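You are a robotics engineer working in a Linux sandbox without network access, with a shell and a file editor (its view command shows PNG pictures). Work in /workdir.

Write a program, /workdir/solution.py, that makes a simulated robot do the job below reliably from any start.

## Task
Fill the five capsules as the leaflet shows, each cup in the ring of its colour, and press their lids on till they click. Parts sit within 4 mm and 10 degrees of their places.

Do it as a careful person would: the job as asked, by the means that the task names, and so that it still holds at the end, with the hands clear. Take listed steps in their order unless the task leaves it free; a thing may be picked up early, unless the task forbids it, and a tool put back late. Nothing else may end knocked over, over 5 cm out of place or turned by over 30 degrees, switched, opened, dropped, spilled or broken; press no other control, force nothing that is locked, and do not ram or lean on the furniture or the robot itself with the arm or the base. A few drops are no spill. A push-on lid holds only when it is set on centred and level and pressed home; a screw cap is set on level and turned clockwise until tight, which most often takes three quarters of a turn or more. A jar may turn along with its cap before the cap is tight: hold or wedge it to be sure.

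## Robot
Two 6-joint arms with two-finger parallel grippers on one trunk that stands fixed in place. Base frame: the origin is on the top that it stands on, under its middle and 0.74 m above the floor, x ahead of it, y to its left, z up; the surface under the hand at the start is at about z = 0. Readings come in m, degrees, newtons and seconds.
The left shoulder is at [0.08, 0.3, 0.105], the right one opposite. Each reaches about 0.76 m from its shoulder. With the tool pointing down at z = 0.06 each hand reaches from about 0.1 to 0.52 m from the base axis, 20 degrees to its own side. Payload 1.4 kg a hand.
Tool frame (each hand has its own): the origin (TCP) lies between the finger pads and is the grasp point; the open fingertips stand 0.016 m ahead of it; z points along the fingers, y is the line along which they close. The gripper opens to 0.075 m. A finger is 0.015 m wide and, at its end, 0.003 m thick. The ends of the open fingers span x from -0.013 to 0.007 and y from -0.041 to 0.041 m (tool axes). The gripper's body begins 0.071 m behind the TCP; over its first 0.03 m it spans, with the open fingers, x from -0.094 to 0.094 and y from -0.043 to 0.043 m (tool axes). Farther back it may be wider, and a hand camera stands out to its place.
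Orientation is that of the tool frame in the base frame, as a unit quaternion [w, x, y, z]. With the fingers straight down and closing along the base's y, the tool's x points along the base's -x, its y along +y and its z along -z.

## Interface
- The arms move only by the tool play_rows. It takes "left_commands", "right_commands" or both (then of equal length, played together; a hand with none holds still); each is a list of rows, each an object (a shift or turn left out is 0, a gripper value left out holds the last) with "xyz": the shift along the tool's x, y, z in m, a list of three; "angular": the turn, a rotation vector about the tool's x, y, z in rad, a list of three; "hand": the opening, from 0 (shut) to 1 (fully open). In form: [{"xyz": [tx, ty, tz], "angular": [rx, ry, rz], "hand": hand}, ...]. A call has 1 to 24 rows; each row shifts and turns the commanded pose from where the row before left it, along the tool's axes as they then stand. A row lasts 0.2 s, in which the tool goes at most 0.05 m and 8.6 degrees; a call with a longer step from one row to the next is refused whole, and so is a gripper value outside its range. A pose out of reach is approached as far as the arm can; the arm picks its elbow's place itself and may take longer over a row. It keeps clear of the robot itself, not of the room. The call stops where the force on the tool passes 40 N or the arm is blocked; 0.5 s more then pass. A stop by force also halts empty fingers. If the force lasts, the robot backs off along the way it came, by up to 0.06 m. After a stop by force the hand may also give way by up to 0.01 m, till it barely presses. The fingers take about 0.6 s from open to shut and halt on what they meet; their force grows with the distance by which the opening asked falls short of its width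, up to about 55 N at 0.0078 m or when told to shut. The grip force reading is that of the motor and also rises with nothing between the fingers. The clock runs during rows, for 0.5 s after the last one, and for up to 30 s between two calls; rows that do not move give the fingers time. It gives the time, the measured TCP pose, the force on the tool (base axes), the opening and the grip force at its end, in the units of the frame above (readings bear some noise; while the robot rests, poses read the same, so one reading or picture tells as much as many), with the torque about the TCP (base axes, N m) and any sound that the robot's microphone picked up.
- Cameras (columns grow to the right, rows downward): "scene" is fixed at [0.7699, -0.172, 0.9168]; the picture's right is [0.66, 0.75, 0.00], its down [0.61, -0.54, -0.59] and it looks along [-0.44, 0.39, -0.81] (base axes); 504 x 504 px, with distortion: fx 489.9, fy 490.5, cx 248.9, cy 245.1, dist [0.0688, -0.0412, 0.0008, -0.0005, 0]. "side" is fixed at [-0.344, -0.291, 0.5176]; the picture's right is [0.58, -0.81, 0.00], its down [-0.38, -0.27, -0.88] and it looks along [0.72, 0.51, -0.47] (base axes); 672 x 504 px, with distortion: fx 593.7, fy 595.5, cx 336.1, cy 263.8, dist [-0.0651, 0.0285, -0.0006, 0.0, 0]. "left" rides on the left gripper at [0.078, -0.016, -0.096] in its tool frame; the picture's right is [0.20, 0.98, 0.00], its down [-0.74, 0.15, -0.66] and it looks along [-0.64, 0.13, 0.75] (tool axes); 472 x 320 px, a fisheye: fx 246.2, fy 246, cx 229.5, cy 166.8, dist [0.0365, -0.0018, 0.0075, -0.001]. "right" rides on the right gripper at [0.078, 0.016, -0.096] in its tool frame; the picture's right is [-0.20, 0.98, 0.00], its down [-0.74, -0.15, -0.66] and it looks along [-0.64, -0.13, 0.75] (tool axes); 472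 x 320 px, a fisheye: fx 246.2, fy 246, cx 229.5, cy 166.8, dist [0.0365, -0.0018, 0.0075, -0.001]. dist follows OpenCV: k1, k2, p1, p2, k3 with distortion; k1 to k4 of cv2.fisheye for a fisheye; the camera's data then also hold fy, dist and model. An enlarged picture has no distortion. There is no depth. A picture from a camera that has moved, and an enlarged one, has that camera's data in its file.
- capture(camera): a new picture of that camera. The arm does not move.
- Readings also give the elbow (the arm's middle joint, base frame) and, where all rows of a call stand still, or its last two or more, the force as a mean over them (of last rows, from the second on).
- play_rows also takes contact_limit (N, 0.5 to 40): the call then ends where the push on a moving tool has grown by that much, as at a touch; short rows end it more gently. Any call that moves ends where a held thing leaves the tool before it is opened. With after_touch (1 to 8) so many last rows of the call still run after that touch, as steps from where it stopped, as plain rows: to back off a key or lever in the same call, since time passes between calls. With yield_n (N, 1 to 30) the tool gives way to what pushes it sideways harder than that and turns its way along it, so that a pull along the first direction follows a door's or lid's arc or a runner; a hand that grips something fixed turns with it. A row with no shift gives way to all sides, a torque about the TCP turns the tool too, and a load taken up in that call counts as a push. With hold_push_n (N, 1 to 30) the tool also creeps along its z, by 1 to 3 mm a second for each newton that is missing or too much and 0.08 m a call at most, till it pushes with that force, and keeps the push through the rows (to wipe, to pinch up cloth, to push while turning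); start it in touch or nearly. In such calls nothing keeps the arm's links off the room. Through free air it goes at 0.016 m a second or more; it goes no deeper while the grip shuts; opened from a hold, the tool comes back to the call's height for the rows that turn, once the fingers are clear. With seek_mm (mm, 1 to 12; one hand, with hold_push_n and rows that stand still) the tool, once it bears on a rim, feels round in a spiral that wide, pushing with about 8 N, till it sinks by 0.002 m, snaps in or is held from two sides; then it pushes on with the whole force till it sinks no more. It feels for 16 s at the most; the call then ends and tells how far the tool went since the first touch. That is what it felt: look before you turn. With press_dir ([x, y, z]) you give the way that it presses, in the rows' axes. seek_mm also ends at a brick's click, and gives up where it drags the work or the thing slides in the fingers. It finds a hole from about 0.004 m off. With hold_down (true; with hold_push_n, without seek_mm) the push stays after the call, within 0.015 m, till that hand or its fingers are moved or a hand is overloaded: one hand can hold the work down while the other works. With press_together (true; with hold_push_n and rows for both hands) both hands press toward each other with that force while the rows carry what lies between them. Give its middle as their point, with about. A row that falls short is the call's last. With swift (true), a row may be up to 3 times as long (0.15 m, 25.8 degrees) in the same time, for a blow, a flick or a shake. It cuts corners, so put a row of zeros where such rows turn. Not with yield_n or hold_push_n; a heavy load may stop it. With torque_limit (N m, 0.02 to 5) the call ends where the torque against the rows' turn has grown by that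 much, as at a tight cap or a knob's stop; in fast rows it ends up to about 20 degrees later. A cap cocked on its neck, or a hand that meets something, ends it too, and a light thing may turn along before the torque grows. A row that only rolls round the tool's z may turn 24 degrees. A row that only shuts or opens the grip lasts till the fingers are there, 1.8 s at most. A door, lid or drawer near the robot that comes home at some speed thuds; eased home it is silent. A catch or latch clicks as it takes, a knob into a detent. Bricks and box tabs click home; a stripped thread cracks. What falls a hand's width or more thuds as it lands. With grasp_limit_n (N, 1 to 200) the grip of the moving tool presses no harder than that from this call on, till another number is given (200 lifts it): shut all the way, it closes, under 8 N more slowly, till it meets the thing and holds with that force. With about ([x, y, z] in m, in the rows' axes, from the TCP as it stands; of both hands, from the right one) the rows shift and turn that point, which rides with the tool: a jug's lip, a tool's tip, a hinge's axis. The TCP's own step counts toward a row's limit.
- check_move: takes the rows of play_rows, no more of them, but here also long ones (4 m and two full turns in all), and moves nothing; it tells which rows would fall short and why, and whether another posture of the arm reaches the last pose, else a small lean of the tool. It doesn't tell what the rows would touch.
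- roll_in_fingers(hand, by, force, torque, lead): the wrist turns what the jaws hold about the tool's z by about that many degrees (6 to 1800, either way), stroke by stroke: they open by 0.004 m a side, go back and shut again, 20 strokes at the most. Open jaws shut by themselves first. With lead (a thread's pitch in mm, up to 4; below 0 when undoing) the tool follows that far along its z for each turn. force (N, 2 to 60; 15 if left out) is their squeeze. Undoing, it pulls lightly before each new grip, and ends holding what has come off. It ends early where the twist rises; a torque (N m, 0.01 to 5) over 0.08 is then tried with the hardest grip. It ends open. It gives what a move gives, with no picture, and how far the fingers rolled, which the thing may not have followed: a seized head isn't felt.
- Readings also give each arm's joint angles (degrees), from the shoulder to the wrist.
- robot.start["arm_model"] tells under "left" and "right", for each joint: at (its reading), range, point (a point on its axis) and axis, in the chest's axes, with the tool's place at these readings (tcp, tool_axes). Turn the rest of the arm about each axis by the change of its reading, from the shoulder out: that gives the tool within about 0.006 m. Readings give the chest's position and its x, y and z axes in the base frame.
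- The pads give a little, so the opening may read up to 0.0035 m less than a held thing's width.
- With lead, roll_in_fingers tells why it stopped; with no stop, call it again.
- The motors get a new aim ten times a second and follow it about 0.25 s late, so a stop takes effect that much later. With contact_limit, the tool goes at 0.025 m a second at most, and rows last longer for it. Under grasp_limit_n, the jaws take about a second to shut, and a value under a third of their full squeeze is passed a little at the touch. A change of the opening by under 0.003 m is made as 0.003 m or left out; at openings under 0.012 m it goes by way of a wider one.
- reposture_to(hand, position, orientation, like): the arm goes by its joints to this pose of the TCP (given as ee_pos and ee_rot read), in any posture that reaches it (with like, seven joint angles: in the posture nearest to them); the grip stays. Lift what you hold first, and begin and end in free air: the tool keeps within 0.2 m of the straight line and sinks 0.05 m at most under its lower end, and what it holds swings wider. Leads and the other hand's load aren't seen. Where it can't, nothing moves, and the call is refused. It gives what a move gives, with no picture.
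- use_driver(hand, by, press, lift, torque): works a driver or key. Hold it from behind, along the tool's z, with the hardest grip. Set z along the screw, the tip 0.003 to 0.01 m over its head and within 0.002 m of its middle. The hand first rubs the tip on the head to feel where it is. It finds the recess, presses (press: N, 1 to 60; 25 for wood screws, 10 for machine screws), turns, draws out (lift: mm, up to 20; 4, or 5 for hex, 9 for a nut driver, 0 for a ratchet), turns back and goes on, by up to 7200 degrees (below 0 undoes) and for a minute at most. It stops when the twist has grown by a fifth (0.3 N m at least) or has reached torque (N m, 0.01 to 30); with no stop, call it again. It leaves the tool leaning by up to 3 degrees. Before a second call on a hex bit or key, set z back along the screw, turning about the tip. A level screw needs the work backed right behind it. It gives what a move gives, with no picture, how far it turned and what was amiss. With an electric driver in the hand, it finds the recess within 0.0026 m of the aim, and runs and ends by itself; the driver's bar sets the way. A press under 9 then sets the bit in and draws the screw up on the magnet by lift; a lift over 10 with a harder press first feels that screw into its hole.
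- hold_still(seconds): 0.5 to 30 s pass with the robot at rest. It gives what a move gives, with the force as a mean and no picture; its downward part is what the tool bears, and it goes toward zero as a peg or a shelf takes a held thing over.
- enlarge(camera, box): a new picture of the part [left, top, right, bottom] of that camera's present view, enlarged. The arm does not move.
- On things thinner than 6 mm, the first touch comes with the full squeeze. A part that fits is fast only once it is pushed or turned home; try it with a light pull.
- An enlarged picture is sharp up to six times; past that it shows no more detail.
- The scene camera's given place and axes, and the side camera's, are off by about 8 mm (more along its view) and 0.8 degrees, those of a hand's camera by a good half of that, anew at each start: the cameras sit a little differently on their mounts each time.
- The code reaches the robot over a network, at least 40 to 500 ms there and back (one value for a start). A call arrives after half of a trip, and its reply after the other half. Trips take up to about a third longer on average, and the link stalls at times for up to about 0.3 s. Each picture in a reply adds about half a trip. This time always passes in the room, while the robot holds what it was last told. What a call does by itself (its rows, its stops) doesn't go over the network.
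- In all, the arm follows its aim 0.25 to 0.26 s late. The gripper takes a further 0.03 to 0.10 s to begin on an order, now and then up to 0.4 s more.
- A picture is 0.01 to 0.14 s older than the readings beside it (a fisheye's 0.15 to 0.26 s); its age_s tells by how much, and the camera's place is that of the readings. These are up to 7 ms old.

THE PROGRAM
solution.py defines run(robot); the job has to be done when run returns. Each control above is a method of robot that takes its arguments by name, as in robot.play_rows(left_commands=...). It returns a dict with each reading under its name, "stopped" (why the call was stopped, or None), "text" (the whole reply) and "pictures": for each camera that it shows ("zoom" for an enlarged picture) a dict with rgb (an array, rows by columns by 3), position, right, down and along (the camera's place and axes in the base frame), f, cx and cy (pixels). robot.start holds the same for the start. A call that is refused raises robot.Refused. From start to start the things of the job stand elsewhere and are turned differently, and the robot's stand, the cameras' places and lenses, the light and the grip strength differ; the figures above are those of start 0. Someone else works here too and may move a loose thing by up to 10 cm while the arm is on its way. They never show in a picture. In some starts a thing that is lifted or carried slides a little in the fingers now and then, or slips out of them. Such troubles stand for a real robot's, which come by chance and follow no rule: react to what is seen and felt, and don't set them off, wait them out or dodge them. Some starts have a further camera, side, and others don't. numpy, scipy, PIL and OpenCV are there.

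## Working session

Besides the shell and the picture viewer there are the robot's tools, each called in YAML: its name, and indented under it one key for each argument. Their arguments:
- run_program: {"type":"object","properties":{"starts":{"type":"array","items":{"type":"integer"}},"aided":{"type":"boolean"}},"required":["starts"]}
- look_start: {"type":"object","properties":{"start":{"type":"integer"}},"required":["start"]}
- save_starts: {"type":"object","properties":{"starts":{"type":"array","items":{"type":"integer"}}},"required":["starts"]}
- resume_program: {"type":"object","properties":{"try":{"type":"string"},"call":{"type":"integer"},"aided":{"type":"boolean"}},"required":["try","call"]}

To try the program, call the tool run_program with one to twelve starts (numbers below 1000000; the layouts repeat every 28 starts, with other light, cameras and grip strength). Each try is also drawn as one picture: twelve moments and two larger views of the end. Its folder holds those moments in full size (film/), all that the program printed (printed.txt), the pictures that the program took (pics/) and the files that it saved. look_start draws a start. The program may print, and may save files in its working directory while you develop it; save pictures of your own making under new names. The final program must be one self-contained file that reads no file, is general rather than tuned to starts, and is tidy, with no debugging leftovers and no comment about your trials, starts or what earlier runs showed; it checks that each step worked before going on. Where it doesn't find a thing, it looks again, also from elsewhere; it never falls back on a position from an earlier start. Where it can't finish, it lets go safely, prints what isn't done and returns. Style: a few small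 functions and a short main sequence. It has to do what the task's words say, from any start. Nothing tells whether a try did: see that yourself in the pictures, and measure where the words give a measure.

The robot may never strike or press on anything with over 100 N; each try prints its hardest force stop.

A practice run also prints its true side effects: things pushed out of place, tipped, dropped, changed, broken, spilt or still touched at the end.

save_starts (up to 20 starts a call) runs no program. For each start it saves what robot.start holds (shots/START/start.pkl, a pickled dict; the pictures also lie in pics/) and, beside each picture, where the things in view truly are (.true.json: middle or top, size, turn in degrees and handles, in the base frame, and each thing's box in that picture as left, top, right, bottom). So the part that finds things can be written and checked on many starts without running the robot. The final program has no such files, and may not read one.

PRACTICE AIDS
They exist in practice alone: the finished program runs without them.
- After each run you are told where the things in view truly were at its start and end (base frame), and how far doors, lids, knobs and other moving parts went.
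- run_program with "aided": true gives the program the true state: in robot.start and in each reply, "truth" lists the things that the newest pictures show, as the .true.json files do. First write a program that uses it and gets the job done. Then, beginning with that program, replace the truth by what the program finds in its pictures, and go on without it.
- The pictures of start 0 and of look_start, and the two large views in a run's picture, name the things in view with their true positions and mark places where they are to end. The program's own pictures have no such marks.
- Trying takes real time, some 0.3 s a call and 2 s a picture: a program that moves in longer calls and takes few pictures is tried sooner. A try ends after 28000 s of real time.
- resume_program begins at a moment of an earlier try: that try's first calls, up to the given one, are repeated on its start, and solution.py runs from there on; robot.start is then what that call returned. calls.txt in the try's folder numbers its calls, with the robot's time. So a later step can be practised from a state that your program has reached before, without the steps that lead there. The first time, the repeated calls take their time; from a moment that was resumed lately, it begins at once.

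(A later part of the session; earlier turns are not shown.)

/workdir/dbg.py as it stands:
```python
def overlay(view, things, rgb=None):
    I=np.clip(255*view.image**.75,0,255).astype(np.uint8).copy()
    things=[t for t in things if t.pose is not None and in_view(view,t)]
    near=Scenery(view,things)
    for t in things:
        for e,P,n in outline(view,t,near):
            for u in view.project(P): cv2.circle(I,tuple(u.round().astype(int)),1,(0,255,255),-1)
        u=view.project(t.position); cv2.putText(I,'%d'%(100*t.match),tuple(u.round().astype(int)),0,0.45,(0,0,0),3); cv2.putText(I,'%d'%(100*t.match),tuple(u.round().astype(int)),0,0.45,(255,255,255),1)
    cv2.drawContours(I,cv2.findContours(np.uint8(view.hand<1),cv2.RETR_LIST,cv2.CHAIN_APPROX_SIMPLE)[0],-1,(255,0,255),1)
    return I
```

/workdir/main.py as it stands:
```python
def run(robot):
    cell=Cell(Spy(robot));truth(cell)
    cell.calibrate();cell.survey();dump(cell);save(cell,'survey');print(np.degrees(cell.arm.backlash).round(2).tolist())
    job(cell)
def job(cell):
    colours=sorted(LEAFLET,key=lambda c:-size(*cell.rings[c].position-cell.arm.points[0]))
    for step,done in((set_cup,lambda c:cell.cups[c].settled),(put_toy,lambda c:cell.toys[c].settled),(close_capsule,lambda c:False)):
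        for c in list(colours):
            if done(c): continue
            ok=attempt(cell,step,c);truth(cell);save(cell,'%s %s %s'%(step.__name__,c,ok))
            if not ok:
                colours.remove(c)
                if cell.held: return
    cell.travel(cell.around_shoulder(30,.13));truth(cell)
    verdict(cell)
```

View /workdir/v/a.png

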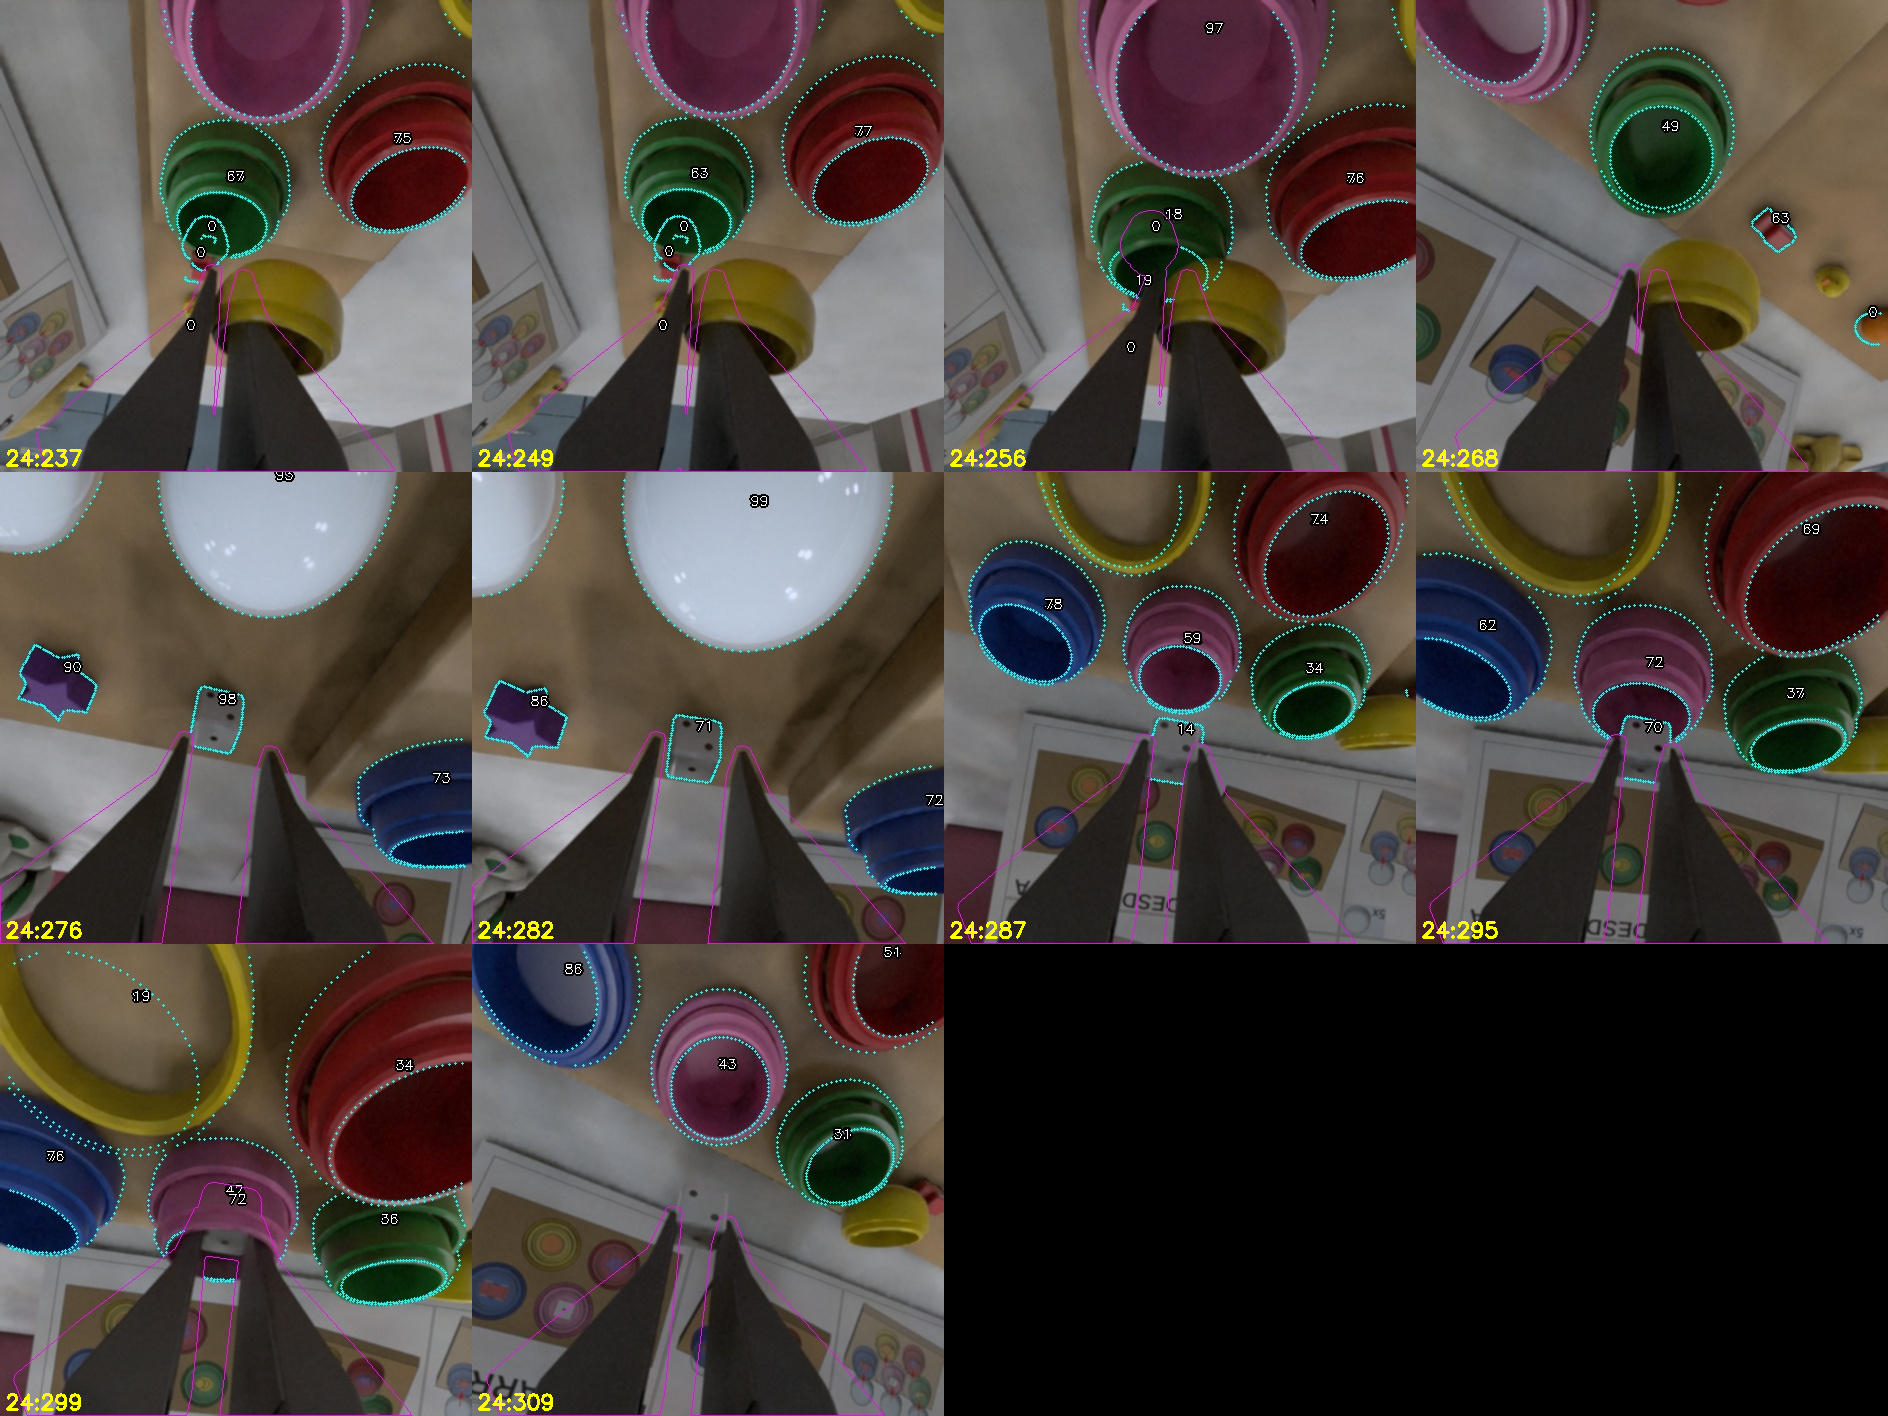

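```bash
cd /workdir; ls; wc -l p1_vision.py p2_arm.py p3_job.py main.py dev.py dbg.py; cat p1_vision.py
```

```text
ba.py
dbg.py
dev.py
duckviews.pkl
ev.py
ev2.py
ev3.py
fingfit.py
fr.py
lib0.py
main.py
mk.sh
mont.py
mounts.pkl
old
p1_vision.py
p2_arm.py
p3_job.py
pics
poses.pkl
replay.py
runs
sh2.py
shapefit.py
sheet.py
shots
solution.py
start0
t10.py
t11.py
t12.py
t13.py
t20.py
t21.py
t22.py
t23.py
t24.py
t25.py
t4.py
t5.py
t6.py
t7.py
t8.py
t9.py
v
vis0.py
  462 p1_vision.py
  212 p2_arm.py
  445 p3_job.py
   15 main.py
  111 dev.py
   10 dbg.py
 1255 total
"""Fill the five capsules as the leaflet shows: cups into rings, toys into cups, lids pressed on.

The left arm does the job. Its readings are some degrees off, so every move is guided by its hand
camera: outline models of the parts are fitted to each picture, which tells both where the parts
are and where the fingers truly are. Shapes are given in mm, all else in m and degrees.
"""
import itertools
from dataclasses import dataclass

import cv2
import numpy as np
from scipy.spatial.transform import Rotation

LEAFLET = {'pink': 'die', 'blue': 'car', 'green': 'duck', 'yellow': 'ball', 'red': 'star'}
MM = 0.001
BOARD, PLATE = 0.006, 0.0288          # heights of the board's top and of the holder's plate
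CUP_FLOOR, LID_SEAT = 0.0024, 0.0243   # above a cup's foot
FULL_OPENING = 0.075


class Trouble(Exception):
    """A step didn't work out."""


# ---------------------------------------------------------------- geometry

def turn(vector):
    return cv2.Rodrigues(np.asarray(vector, float))[0]


def turn_of(matrix):
    return Rotation.from_matrix(matrix[:3, :3]).as_rotvec()


def about_z(degrees):
    return turn([0, 0, np.radians(degrees)])


def pose_of(position, axes=np.eye(3)):
    pose = np.eye(4)
    pose[:3, :3], pose[:3, 3] = axes, position
    return pose


def nudged(pose, step, pivot=None):
    """The pose shifted by step[:3] and turned by step[3:] about the pivot, in the outer axes."""
    pivot = pose[:3, 3] if pivot is None else pivot
    rotation = turn(step[3:])
    return pose_of(pivot + step[:3] + rotation @ (pose[:3, 3] - pivot), rotation @ pose[:3, :3])


def difference(to, origin):
    """The step that nudges one pose into another."""
    return np.r_[to[:3, 3] - origin[:3, 3], turn_of(to[:3, :3] @ origin[:3, :3].T)]


def raised(pose, height):
    return nudged(pose, np.array([0, 0, height, 0, 0, 0]))


def placed(pose, points):
    return points @ pose[:3, :3].T + pose[:3, 3]


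def yaw_of(pose):
    return np.degrees(np.arctan2(pose[1, 0], pose[0, 0]))


def tilt_of(pose):
    return np.degrees(np.arccos(np.clip(pose[2, 2], -1, 1)))


def bearing(vector):
    return np.degrees(np.arctan2(vector[1], vector[0]))


def wrapped(degrees, period=360):
    return (degrees + period / 2) % period - period / 2


def spread(xy, z, tilt, yaw):
    """How far a pose may be off, from mm and degrees."""
    return np.r_[np.array([xy, xy, z]) * MM, np.radians([tilt, tilt, yaw])]


# ---------------------------------------------------------------- shapes of the parts

def lathe(profile, at=(0, 0, 0), squash=1, count=40):
    angle = np.linspace(0, 2 * np.pi, count, endpoint=False)
    return np.vstack([np.c_[r * np.cos(angle), squash * r * np.sin(angle), np.full(count, z)]
                      for r, z in profile]) + at


def sphere(radius, at):
    return lathe([(radius * np.sin(a), radius * np.cos(a)) for a in np.linspace(0, np.pi, 14)], at, count=28)


def block(size, at, rounding=1.0):
    corners = np.array([(x, y, z) for x in (-1, 1) for y in (-1, 1) for z in (-1, 1)])
    facets = np.maximum(corners[1:], 0) / np.linalg.norm(np.maximum(corners[1:], 0), axis=1)[:, None]
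    return (corners[:, None] * (np.array(size) / 2 + rounding * (facets - 1))).reshape(-1, 3) + at


def star_point(degrees):
    corners = [(x, y, z) for x, y in ((0, 0), (3.9, 5.4), (0, 13.1), (-3.9, 5.4)) for z in (0, 14.3)]
    return np.array(corners) @ about_z(degrees).T


@dataclass
class Shape:
    parts: list                 # (kind of edge, corners of a convex piece)
    radius: float
    height: float
    symmetry: float = 0         # the turn after which it looks the same; 0 if round
    width: float = 0            # between the fingers
    grip: tuple = (0, 0, 0)     # where the middle between the fingertips goes
    headings: tuple = tuple(range(0, 360, 15))
    drop: float = 0             # height from which it is let go, as the fingers don't fit deeper into a cup
    lowest: float = -1          # the outline below this height is too faint to use


SHAPES = {
    'ring': Shape([('rim', lathe([(28.36, 0), (28.36, 12.2)])), ('hole', lathe([(24.52, 0)])),
                   ('hole', lathe([(24.52, 11)]))], 28.4, 12.2),
    'cup': Shape([('rim', lathe([(14, 0), (19, 2), (22.5, 6), (23.92, 13), (23.92, 24.3)])),
                  ('rim', lathe([(21.5, 24.3), (21.5, 27.7), (20.5, 29)])), ('mouth', lathe([(18.83, 29)]))],
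                 24, 29, width=48, grip=(0, 0, 17), lowest=10.5),
    'lid': Shape([('shell', lathe([(24.1, 0.5), (24.04, 12.2), (23.4, 15), (22.1, 17.4), (20.2, 19.6), (17.6, 21.4),
                                   (14.5, 23), (10.9, 24.3), (7.2, 25.2), (3.5, 25.8), (0, 26.05)]))],
                 24, 26, width=48, grip=(0, 0, 5)),
    'ball': Shape([('rim', sphere(11.88, (0, 0, 11.7)))], 12, 23.6, width=24, grip=(0, 0, 8.5), drop=21),
    'die': Shape([('rim', block((18.2, 18.2, 18.3), (0, 0, 9.15), 2.1))],
                 11, 18.3, 90, 18, (0, 0, 12), (0, 90, 180, 270), 10),
    'car': Shape([('rim', block((24.4, 12, 6.5), (0, 0, 7.15))), ('rim', block((13.4, 11.3, 8.3), (-2.1, 0, 12.15)))],
                 12, 16.3, 360, 15, (0, 0, 10), (0, 180), 10),
    'duck': Shape([('rim', lathe([(8.9, 0), (11.9, 8.6), (7.6, 12.3)], (-0.6, 0, 0), 0.79, 24)),
                   ('head', sphere(5.84, (4.7, 0, 17.1))), ('beak', block((5, 4.9, 1.8), (11.5, 0, 16.1), 0.5))],
                  11, 23, 360, 12, (3.5, 0, 14), (0, 180), 8),
    'star': Shape([('rim', star_point(72 * k)) for k in range(5)],
                  12, 14.3, 72, 25, (0, 0, 8.5), tuple(range(0, 360, 36)), 21),
}
TOY_COLOURS = {'ball': 'orange', 'die': 'white', 'car': 'red', 'duck': 'yellow', 'star': 'purple'}
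HUES = {'red': (-4.5, 13, .45), 'orange': (14, 28, .72), 'yellow': (38, 57, .5), 'green': (62, 150, .25),
        'blue': (218, 256, .3), 'purple': (258, 305, .42), 'pink': (-42, -4.5, .25), 'wood': (18, 38, .22),
        'beak': (10, 32, .64)}
HOLLOW = ('hole', 'mouth')
CUT_BY = {'rim': ('rim', 'head', 'beak'), 'head': ('rim', 'beak'), 'beak': ('head',), 'hole': ('hole',)}


def finger_shape(opening):
    """Both fingers in the tool frame; a level is (distance from the tip, back edge, thickness)."""
    levels = [(0, -5.4, 2.5), (24, -25, 6.8), (55, -50, 26), (70, -60, 34)]
    corners = [[(x, opening / MM / 2 + 0.24 + y, 16 - up) for x in (7, back) for y in (0, thick)]
               for up, back, thick in levels]
    return Shape([('rim', np.array(a + b) * (1, side, 1)) for side in (-1, 1) for a, b in zip(corners, corners[1:])],
                 0, 0)


@dataclass(eq=False)
class Thing:
    name: str
    colour: str
    shape: Shape
    floor: float = BOARD
    pose: np.ndarray = None     # of the middle of its foot; None while its place isn't known
    settled: bool = False       # part of the holder, or seen to be in its place there
    match: float = 0            # share of its outline that the last picture confirmed
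    cover: float = 0            # share of its outline along which its colour was seen
    shown: float = 0            # share of its outline that wasn't hidden in it

    @property
    def place(self):
        if self.pose is None:
            raise Trouble(f"the {self.name} isn't where it was")
        return self.pose

    @property
    def position(self):
        return self.place[:3, 3]


# ---------------------------------------------------------------- pictures

def sample(image, pixels):
    pixels = pixels.astype(np.float32)
    return cv2.remap(image, pixels[..., 0], pixels[..., 1], cv2.INTER_LINEAR, borderMode=cv2.BORDER_CONSTANT)


class View:
    """An enlarged picture of the hand camera, with a mask for each colour and the camera's pose."""

    def __init__(self, shot, white):
        self.image = cv2.GaussianBlur(shot['rgb'].astype(np.float32), (0, 0), 0.8) / np.float32(255 * white)
        hue, saturation, value = cv2.split(cv2.cvtColor(self.image, cv2.COLOR_RGB2HSV))
        masks = {name: ((hue - low) % 360 < high - low) & (saturation > least) & (value > .04)
                 for name, (low, high, least) in HUES.items()}
        masks['white'] = (saturation < .27) & (value > .13)
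        masks['milky'] = masks['white'] & (value > .3) & (self.image[..., 2] > 1.05 * self.image[..., 0])
        masks['dark'] = (saturation < .45) & (value < .27)
        self.masks = {name: mask.astype(np.float32) for name, mask in masks.items()}
        self.size, self.focal, self.centre = len(value), shot['f'], np.array([shot['cx'], shot['cy']])
        axes = np.array([shot['right'], shot['down'], shot['along']]).T
        self.pose = pose_of(shot['position'], turn(turn_of(axes)))
        self.hand = np.full((self.size, self.size), 9, np.float32)     # 0 where the hand and its load hide the room

    def local(self, points):
        return (points - self.pose[:3, 3]) @ self.pose[:3, :3]

    def project(self, points):
        local = self.local(points)
        return local[..., :2] / np.maximum(local[..., 2:], 0.02) * self.focal + self.centre


def white_of(rgb):
    """The colour of grey in a picture of the grey fingers."""
    pixels = cv2.blur(rgb.astype(np.float32), (5, 5)).reshape(-1, 3) + 1
    shade = pixels.mean(1)
    tint = pixels / shade[:, None]
    fingers = np.median(tint[shade < np.percentile(shade, 12)], axis=0)
    return np.median(tint[np.abs(tint - fingers).max(1) < 0.06], axis=0)


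def within(polygon, pixels, margin):
    side = np.roll(polygon, -1, 0) - polygon
    normal = side[:, ::-1] * (1, -1) / (np.linalg.norm(side, axis=1)[:, None] + 1e-9)
    return (pixels @ normal.T - (polygon * normal).sum(1)).max(1) < margin


def silhouettes(view, thing):
    """For each piece of a thing: its kind of edge and its corners round the outline, in space and in pixels."""
    pieces = []
    for edge, corners in thing.shape.parts:
        points = placed(thing.pose, corners * MM)
        pixels = view.project(points)
        order = cv2.convexHull(pixels.astype(np.float32), returnPoints=False)[:, 0]
        pieces.append((edge, points[order], pixels[order]))
    return pieces


def covers(view, thing, pixels):
    solid, through = np.zeros(len(pixels), bool), []
    for edge, _, polygon in silhouettes(view, thing):
        if edge == 'hole':
            through.append(within(polygon, pixels, -2))
        else:
            solid |= within(polygon, pixels, 2)
    return solid & ~np.all(through, 0) if through else solid


def distance_map(view, thing, distance, margin):
    """A thing's distance where it covers the picture, else 9; one sees on into a cup's mouth."""
    layer = np.full_like(view.hand, 9)
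    for edge, _, pixels in silhouettes(view, thing):
        polygon = np.int32(pixels.round())
        cv2.fillConvexPoly(layer, polygon, {'hole': 9, 'mouth': distance + 0.02}.get(edge, distance))
        if edge not in HOLLOW:
            cv2.polylines(layer, [polygon], True, distance, 2 * margin + 1)
    return layer


class Scenery:
    """Things in a view, and for each pixel how far off the nearest of them is."""

    def __init__(self, view, things):
        self.things, self.nearest = things, view.hand.copy()
        for thing in things:
            np.minimum(self.nearest, distance_map(view, thing, distance_to(view, thing), 2), out=self.nearest)


def distance_to(view, thing):
    middle = thing.position + (0, 0, thing.shape.height * MM / 2)
    return float(np.linalg.norm(view.local(middle))) + (0.03 if thing.shape is SHAPES['ring'] else 0)


def in_view(view, thing):
    depth = view.local(thing.position)[2]
    return depth > 0.05 and np.abs(view.project(thing.position) - view.size / 2).max() < view.size / 2 + 12 / depth


def along_outline(edge, corners, polygon):
    """Evenly spread points round one piece, and their normals in the picture, which point away from its colour."""
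    side = np.roll(polygon, -1, 0) - polygon
    length = np.linalg.norm(side, axis=1) + 1e-9
    run = np.r_[0, np.cumsum(length)]
    along = np.arange(1, run[-1], np.clip(run[-1] / 80, 2.5, 8))
    k = np.searchsorted(run, along) - 1
    points = corners[k] + ((along - run[k]) / length[k])[:, None] * (np.roll(corners, -1, 0) - corners)[k]
    return points, (side[:, ::-1] * (1, -1) / length[:, None])[k] * (-1 if edge in HOLLOW else 1)


def outline(view, thing, scenery):
    """The part of a thing's outline that is neither hidden nor set against its own colour,
    as a list of (kind of edge, points, normals)."""
    pieces, visible, whole = silhouettes(view, thing), [], 0
    alike = [other for other in scenery.things if other.colour == thing.colour and other is not thing]
    for edge, corners, polygon in pieces:
        points, normals = along_outline(edge, corners, polygon)
        pixels = view.project(points)
        keep = (points - thing.position) @ thing.pose[:3, 2] > thing.shape.lowest * MM
        for other_edge, _, other in pieces:
            if other is not polygon and other_edge in CUT_BY.get(edge, ()):
                keep &= within(other, pixels, -0.5) if edge == 'hole' else ~within(other, pixels, 0.5)
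        whole += keep.sum()
        column, row = np.clip(pixels, 0, view.size - 1).astype(int).T
        keep &= np.abs(pixels - view.size / 2).max(1) < view.size / 2 - 8
        keep &= scenery.nearest[row, column] > distance_to(view, thing) - 0.001
        for other in alike if edge != 'mouth' else []:
            keep &= ~covers(view, other, pixels + 3 * normals)
        if keep.any():
            visible.append((edge, points[keep], normals[keep]))
    thing.shown = sum(len(points) for _, points, _ in visible) / max(whole, 1)
    return visible


def find_edges(view, colour, edge, points, normals, reach):
    """How many pixels along each normal the colour's edge truly lies (nan where there is none),
    and whether the colour is there on the inner side."""
    band = int(round(3 * MM * view.focal / view.local(points)[:, 2].mean())) if edge == 'shell' else 0
    steps, count = np.arange(-2 * reach - 12 - band, 2 * reach + 7) / 2, 4 * reach + 1
    line = view.project(points)[:, None] + steps[:, None] * normals[:, None]
    across = (normals[:, ::-1] * (-1.2, 1.2))[:, None]
    shade = sum(sample(view.image, line + k * across) for k in (-1, 0, 1)) / 3
    mask = sample(view.masks['beak' if edge == 'beak' else colour], line)
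    inside, outside = np.maximum(mask[:, 6:6 + count], 0.7 * mask[:, :count]), mask[:, -count:]
    outer, inner = shade[:, 14:-4], shade[:, 10:-8]
    change = (outer - inner) / (0.04 + (outer + inner).mean(2, keepdims=True) / 2)
    if edge == 'mouth':
        strength = 1.7 * np.maximum(-change.mean(2), 0)
        inside, outside = np.maximum(inside, outside), 0 * outside
        score = strength * inside
    else:
        contrast = np.linalg.norm(change, axis=2)
        strength = contrast[:, band:]
        score = strength + contrast[:, :count] / 2 if band else strength
        score = score * inside * (1 - outside * (0.5 if band else 1))
    rows, best = np.arange(len(points)), np.clip(score.argmax(1), 1, count - 2)
    for _ in range(2 if band else 1):
        here = strength[rows, best]
        best = np.clip(best + (strength[rows, best + 1] > here) - (strength[rows, best - 1] > here), 1, count - 2)
    before, peak, after = (strength[rows, best + k] for k in (-1, 0, 1))
    offset = best / 2 - reach + (before - after) / 4 / np.minimum(before - 2 * peak + after, -1e-6)
    offset[(peak < np.maximum(before, after)) | (peak < 0.09) | (score.max(1) < 0.07)] = np.nan
    return offset, inside[:, 2 * reach] > 0.5


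EDGE_WEIGHT = 0.2
FIXED = spread(1e-3, 1e-3, 1e-3, 1e-3)


def fit(view, spreads, camera_spread, known=(), reaches=(10, 10, 6, 6, 4, 3, 3), axes=np.eye(3)):
    """Move the camera and the things (keys of spreads) till their outlines lie on the picture's edges."""
    things = list(spreads)
    prior = 1 / np.concatenate([spreads[thing] for thing in things] + [camera_spread]) ** 2
    total, pivot = np.zeros(len(prior)), placed(view.pose, np.array([0, 0, 0.125]))
    scenery = Scenery(view, list(known))
    for reach in reaches:
        curvature, pull = np.diag(prior), -prior * total
        for k, thing in enumerate(things):
            slots, counts = np.r_[6 * k:6 * k + 6, -6:0], np.array([0, 0, 1e-6])
            for edge, points, normals in outline(view, thing, scenery):
                offset, coloured = find_edges(view, thing.colour, edge, points, normals, reach)
                weight = np.nan_to_num(EDGE_WEIGHT / (1 + (4 * offset / reach) ** 2))
                local = view.local(points)
                slope = np.c_[normals, -(normals * local[:, :2]).sum(1) / local[:, 2]] * view.focal / local[:, 2:]
                slope = slope @ view.pose[:3, :3].T
                rows = np.c_[slope @ axes, np.cross(points - thing.position, slope) @ axes,
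                             -slope, -np.cross(points - pivot, slope)]
                curvature[np.ix_(slots, slots)] += rows.T @ (rows * weight[:, None])
                pull[slots] += rows.T @ (weight * np.nan_to_num(offset))
                counts += np.sum(np.abs(offset) < 1.3), coloured.sum(), len(points)
            thing.match, thing.cover = counts[:2] / counts[2]
        step = np.linalg.solve(curvature, pull)
        total += step
        view.pose = nudged(view.pose, step[-6:], pivot)
        for thing, own in zip(things, step.reshape(-1, 2, 3)):
            thing.pose = nudged(thing.pose, (own @ axes.T).ravel())
        if np.abs(step.reshape(-1, 6)[:, :3]).max() > 1.5 * MM:
            scenery = Scenery(view, list(known))


def best_shift(view, things, scenery, reach):
    """The level shift, by reach at most, after which the things' colours fit the picture best."""
    span = np.linspace(-reach, reach, 2 * int(min(reach / MM, 12 + reach / 0.008)) + 1)
    shifts = np.stack(np.meshgrid(span, span, [0]), -1).reshape(-1, 1, 3)
    score = -3 * np.linalg.norm(shifts[:, 0], axis=1) / reach
    for thing in things:
        mask = cv2.blur(view.masks[seeking_colour(thing)], (5, 5))
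        for edge, points, normals in outline(view, thing, scenery):
            if edge != 'mouth':
                pixels = view.project(points[::2] + shifts)
                score += (sample(mask, pixels - 5 * normals[::2]) - sample(mask, pixels + 5 * normals[::2])).sum(1)
    return shifts[score.argmax(), 0]


def seeking_colour(thing):
    return 'milky' if thing.shape is SHAPES['lid'] else thing.colour


def board_in(view):
    """Mask of the wooden board with all that stands on it."""
    wood = cv2.morphologyEx(np.uint8(view.masks['wood']), cv2.MORPH_OPEN, np.ones((3, 3)))
    contours = cv2.findContours(wood, cv2.RETR_EXTERNAL, cv2.CHAIN_APPROX_SIMPLE)[0]
    mask = np.zeros(wood.shape, np.float32)
    if contours:
        least = max(map(cv2.contourArea, contours)) / 8
        cv2.fillConvexPoly(mask, cv2.convexHull(np.vstack([c for c in contours if cv2.contourArea(c) >= least])), 1)
    return mask


def likely_spots(view, thing, mask, region):
    """Places in a region of a thing's floor where a patch of the mask has about its size, the likeliest first."""
    shape, cell = thing.shape, 2
    span = np.arange(-150, 151) * cell * MM
    ground = np.stack(np.meshgrid(span + view.pose[0, 3], span + view.pose[1, 3], [thing.floor]), -1)[:, :, 0]
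    plan = sample(mask, view.project(ground + (0, 0, shape.height * MM / 2)))
    plan *= (view.local(ground)[..., 2] > 0.05) & (np.linalg.norm(view.local(ground), axis=2) < 0.33)
    radius = np.hypot(*np.mgrid[-24:25, -24:25]) * cell
    if shape is SHAPES['ring']:
        on, off = np.abs(radius - 26.5) < 2.5, (radius < 16) | (np.abs(radius - 40) < 3)
    else:
        on, off = radius < 0.65 * shape.radius, np.abs(radius - shape.radius - shape.height / 2 - 3) < 3
    score = cv2.filter2D(plan, -1, on / on.sum() - off / off.sum())
    score = cv2.GaussianBlur(score, (0, 0), 1.5)
    peaks = (score == cv2.dilate(score, np.ones((11, 11)))) & (score > 0.35) & (sample(region, view.project(ground)) > 0.5)
    return ground[peaks][np.argsort(-score[peaks])][:4]


def best_fit(view, thing, poses, freedom, known, least_shown):
    """Fit a thing from each of these poses and keep the best; one turned like the first wins a near tie."""
    best = (0, 0, 0, None)
    for pose in poses:
        thing.pose = pose
        fit(view, {thing: freedom}, FIXED, known, (10, 8, 6, 4, 3, 3))
        score = thing.match - 0.04 * np.linalg.norm(difference(thing.pose, poses[0])[3:])
        if thing.shown > least_shown and score > best[0]:
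            best = (score, thing.match, thing.shown, thing.pose)
    _, thing.match, thing.shown, thing.pose = best


def turned_poses(thing, position, yaw):
    turns = sorted(np.arange(-thing.shape.symmetry / 2, thing.shape.symmetry / 2, 18), key=abs)
    return [pose_of(position, about_z(yaw + extra)) for extra in turns or [0]]


def filled(mask):
    contours = cv2.findContours(np.uint8(mask), cv2.RETR_EXTERNAL, cv2.CHAIN_APPROX_SIMPLE)[0]
    return cv2.drawContours(np.zeros(mask.shape, np.float32), contours, -1, 1, -1)


def search(view, thing, known, region, yaw):
    """Look for a thing that stands in a region of the picture; its pose stays None if it isn't there."""
    scenery, poses = Scenery(view, known), []
    mask = view.masks[seeking_colour(thing)] * (scenery.nearest > 8)
    for spot in likely_spots(view, thing, filled(mask) if thing.shape is SHAPES['cup'] else mask, region):
        thing.pose = pose_of(spot, about_z(yaw))
        poses += turned_poses(thing, spot + best_shift(view, [thing], scenery, thing.shape.radius * MM / 2), yaw)
    best_fit(view, thing, poses, spread(10, 6, 0.1, 20), known, 0.6)
    if thing.match < 0.5:
        thing.pose = None
        return
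    ray = thing.position - view.pose[:3, 3]
    thing.pose[:3, 3] += ray * (thing.floor - thing.position[2]) / ray[2]
```

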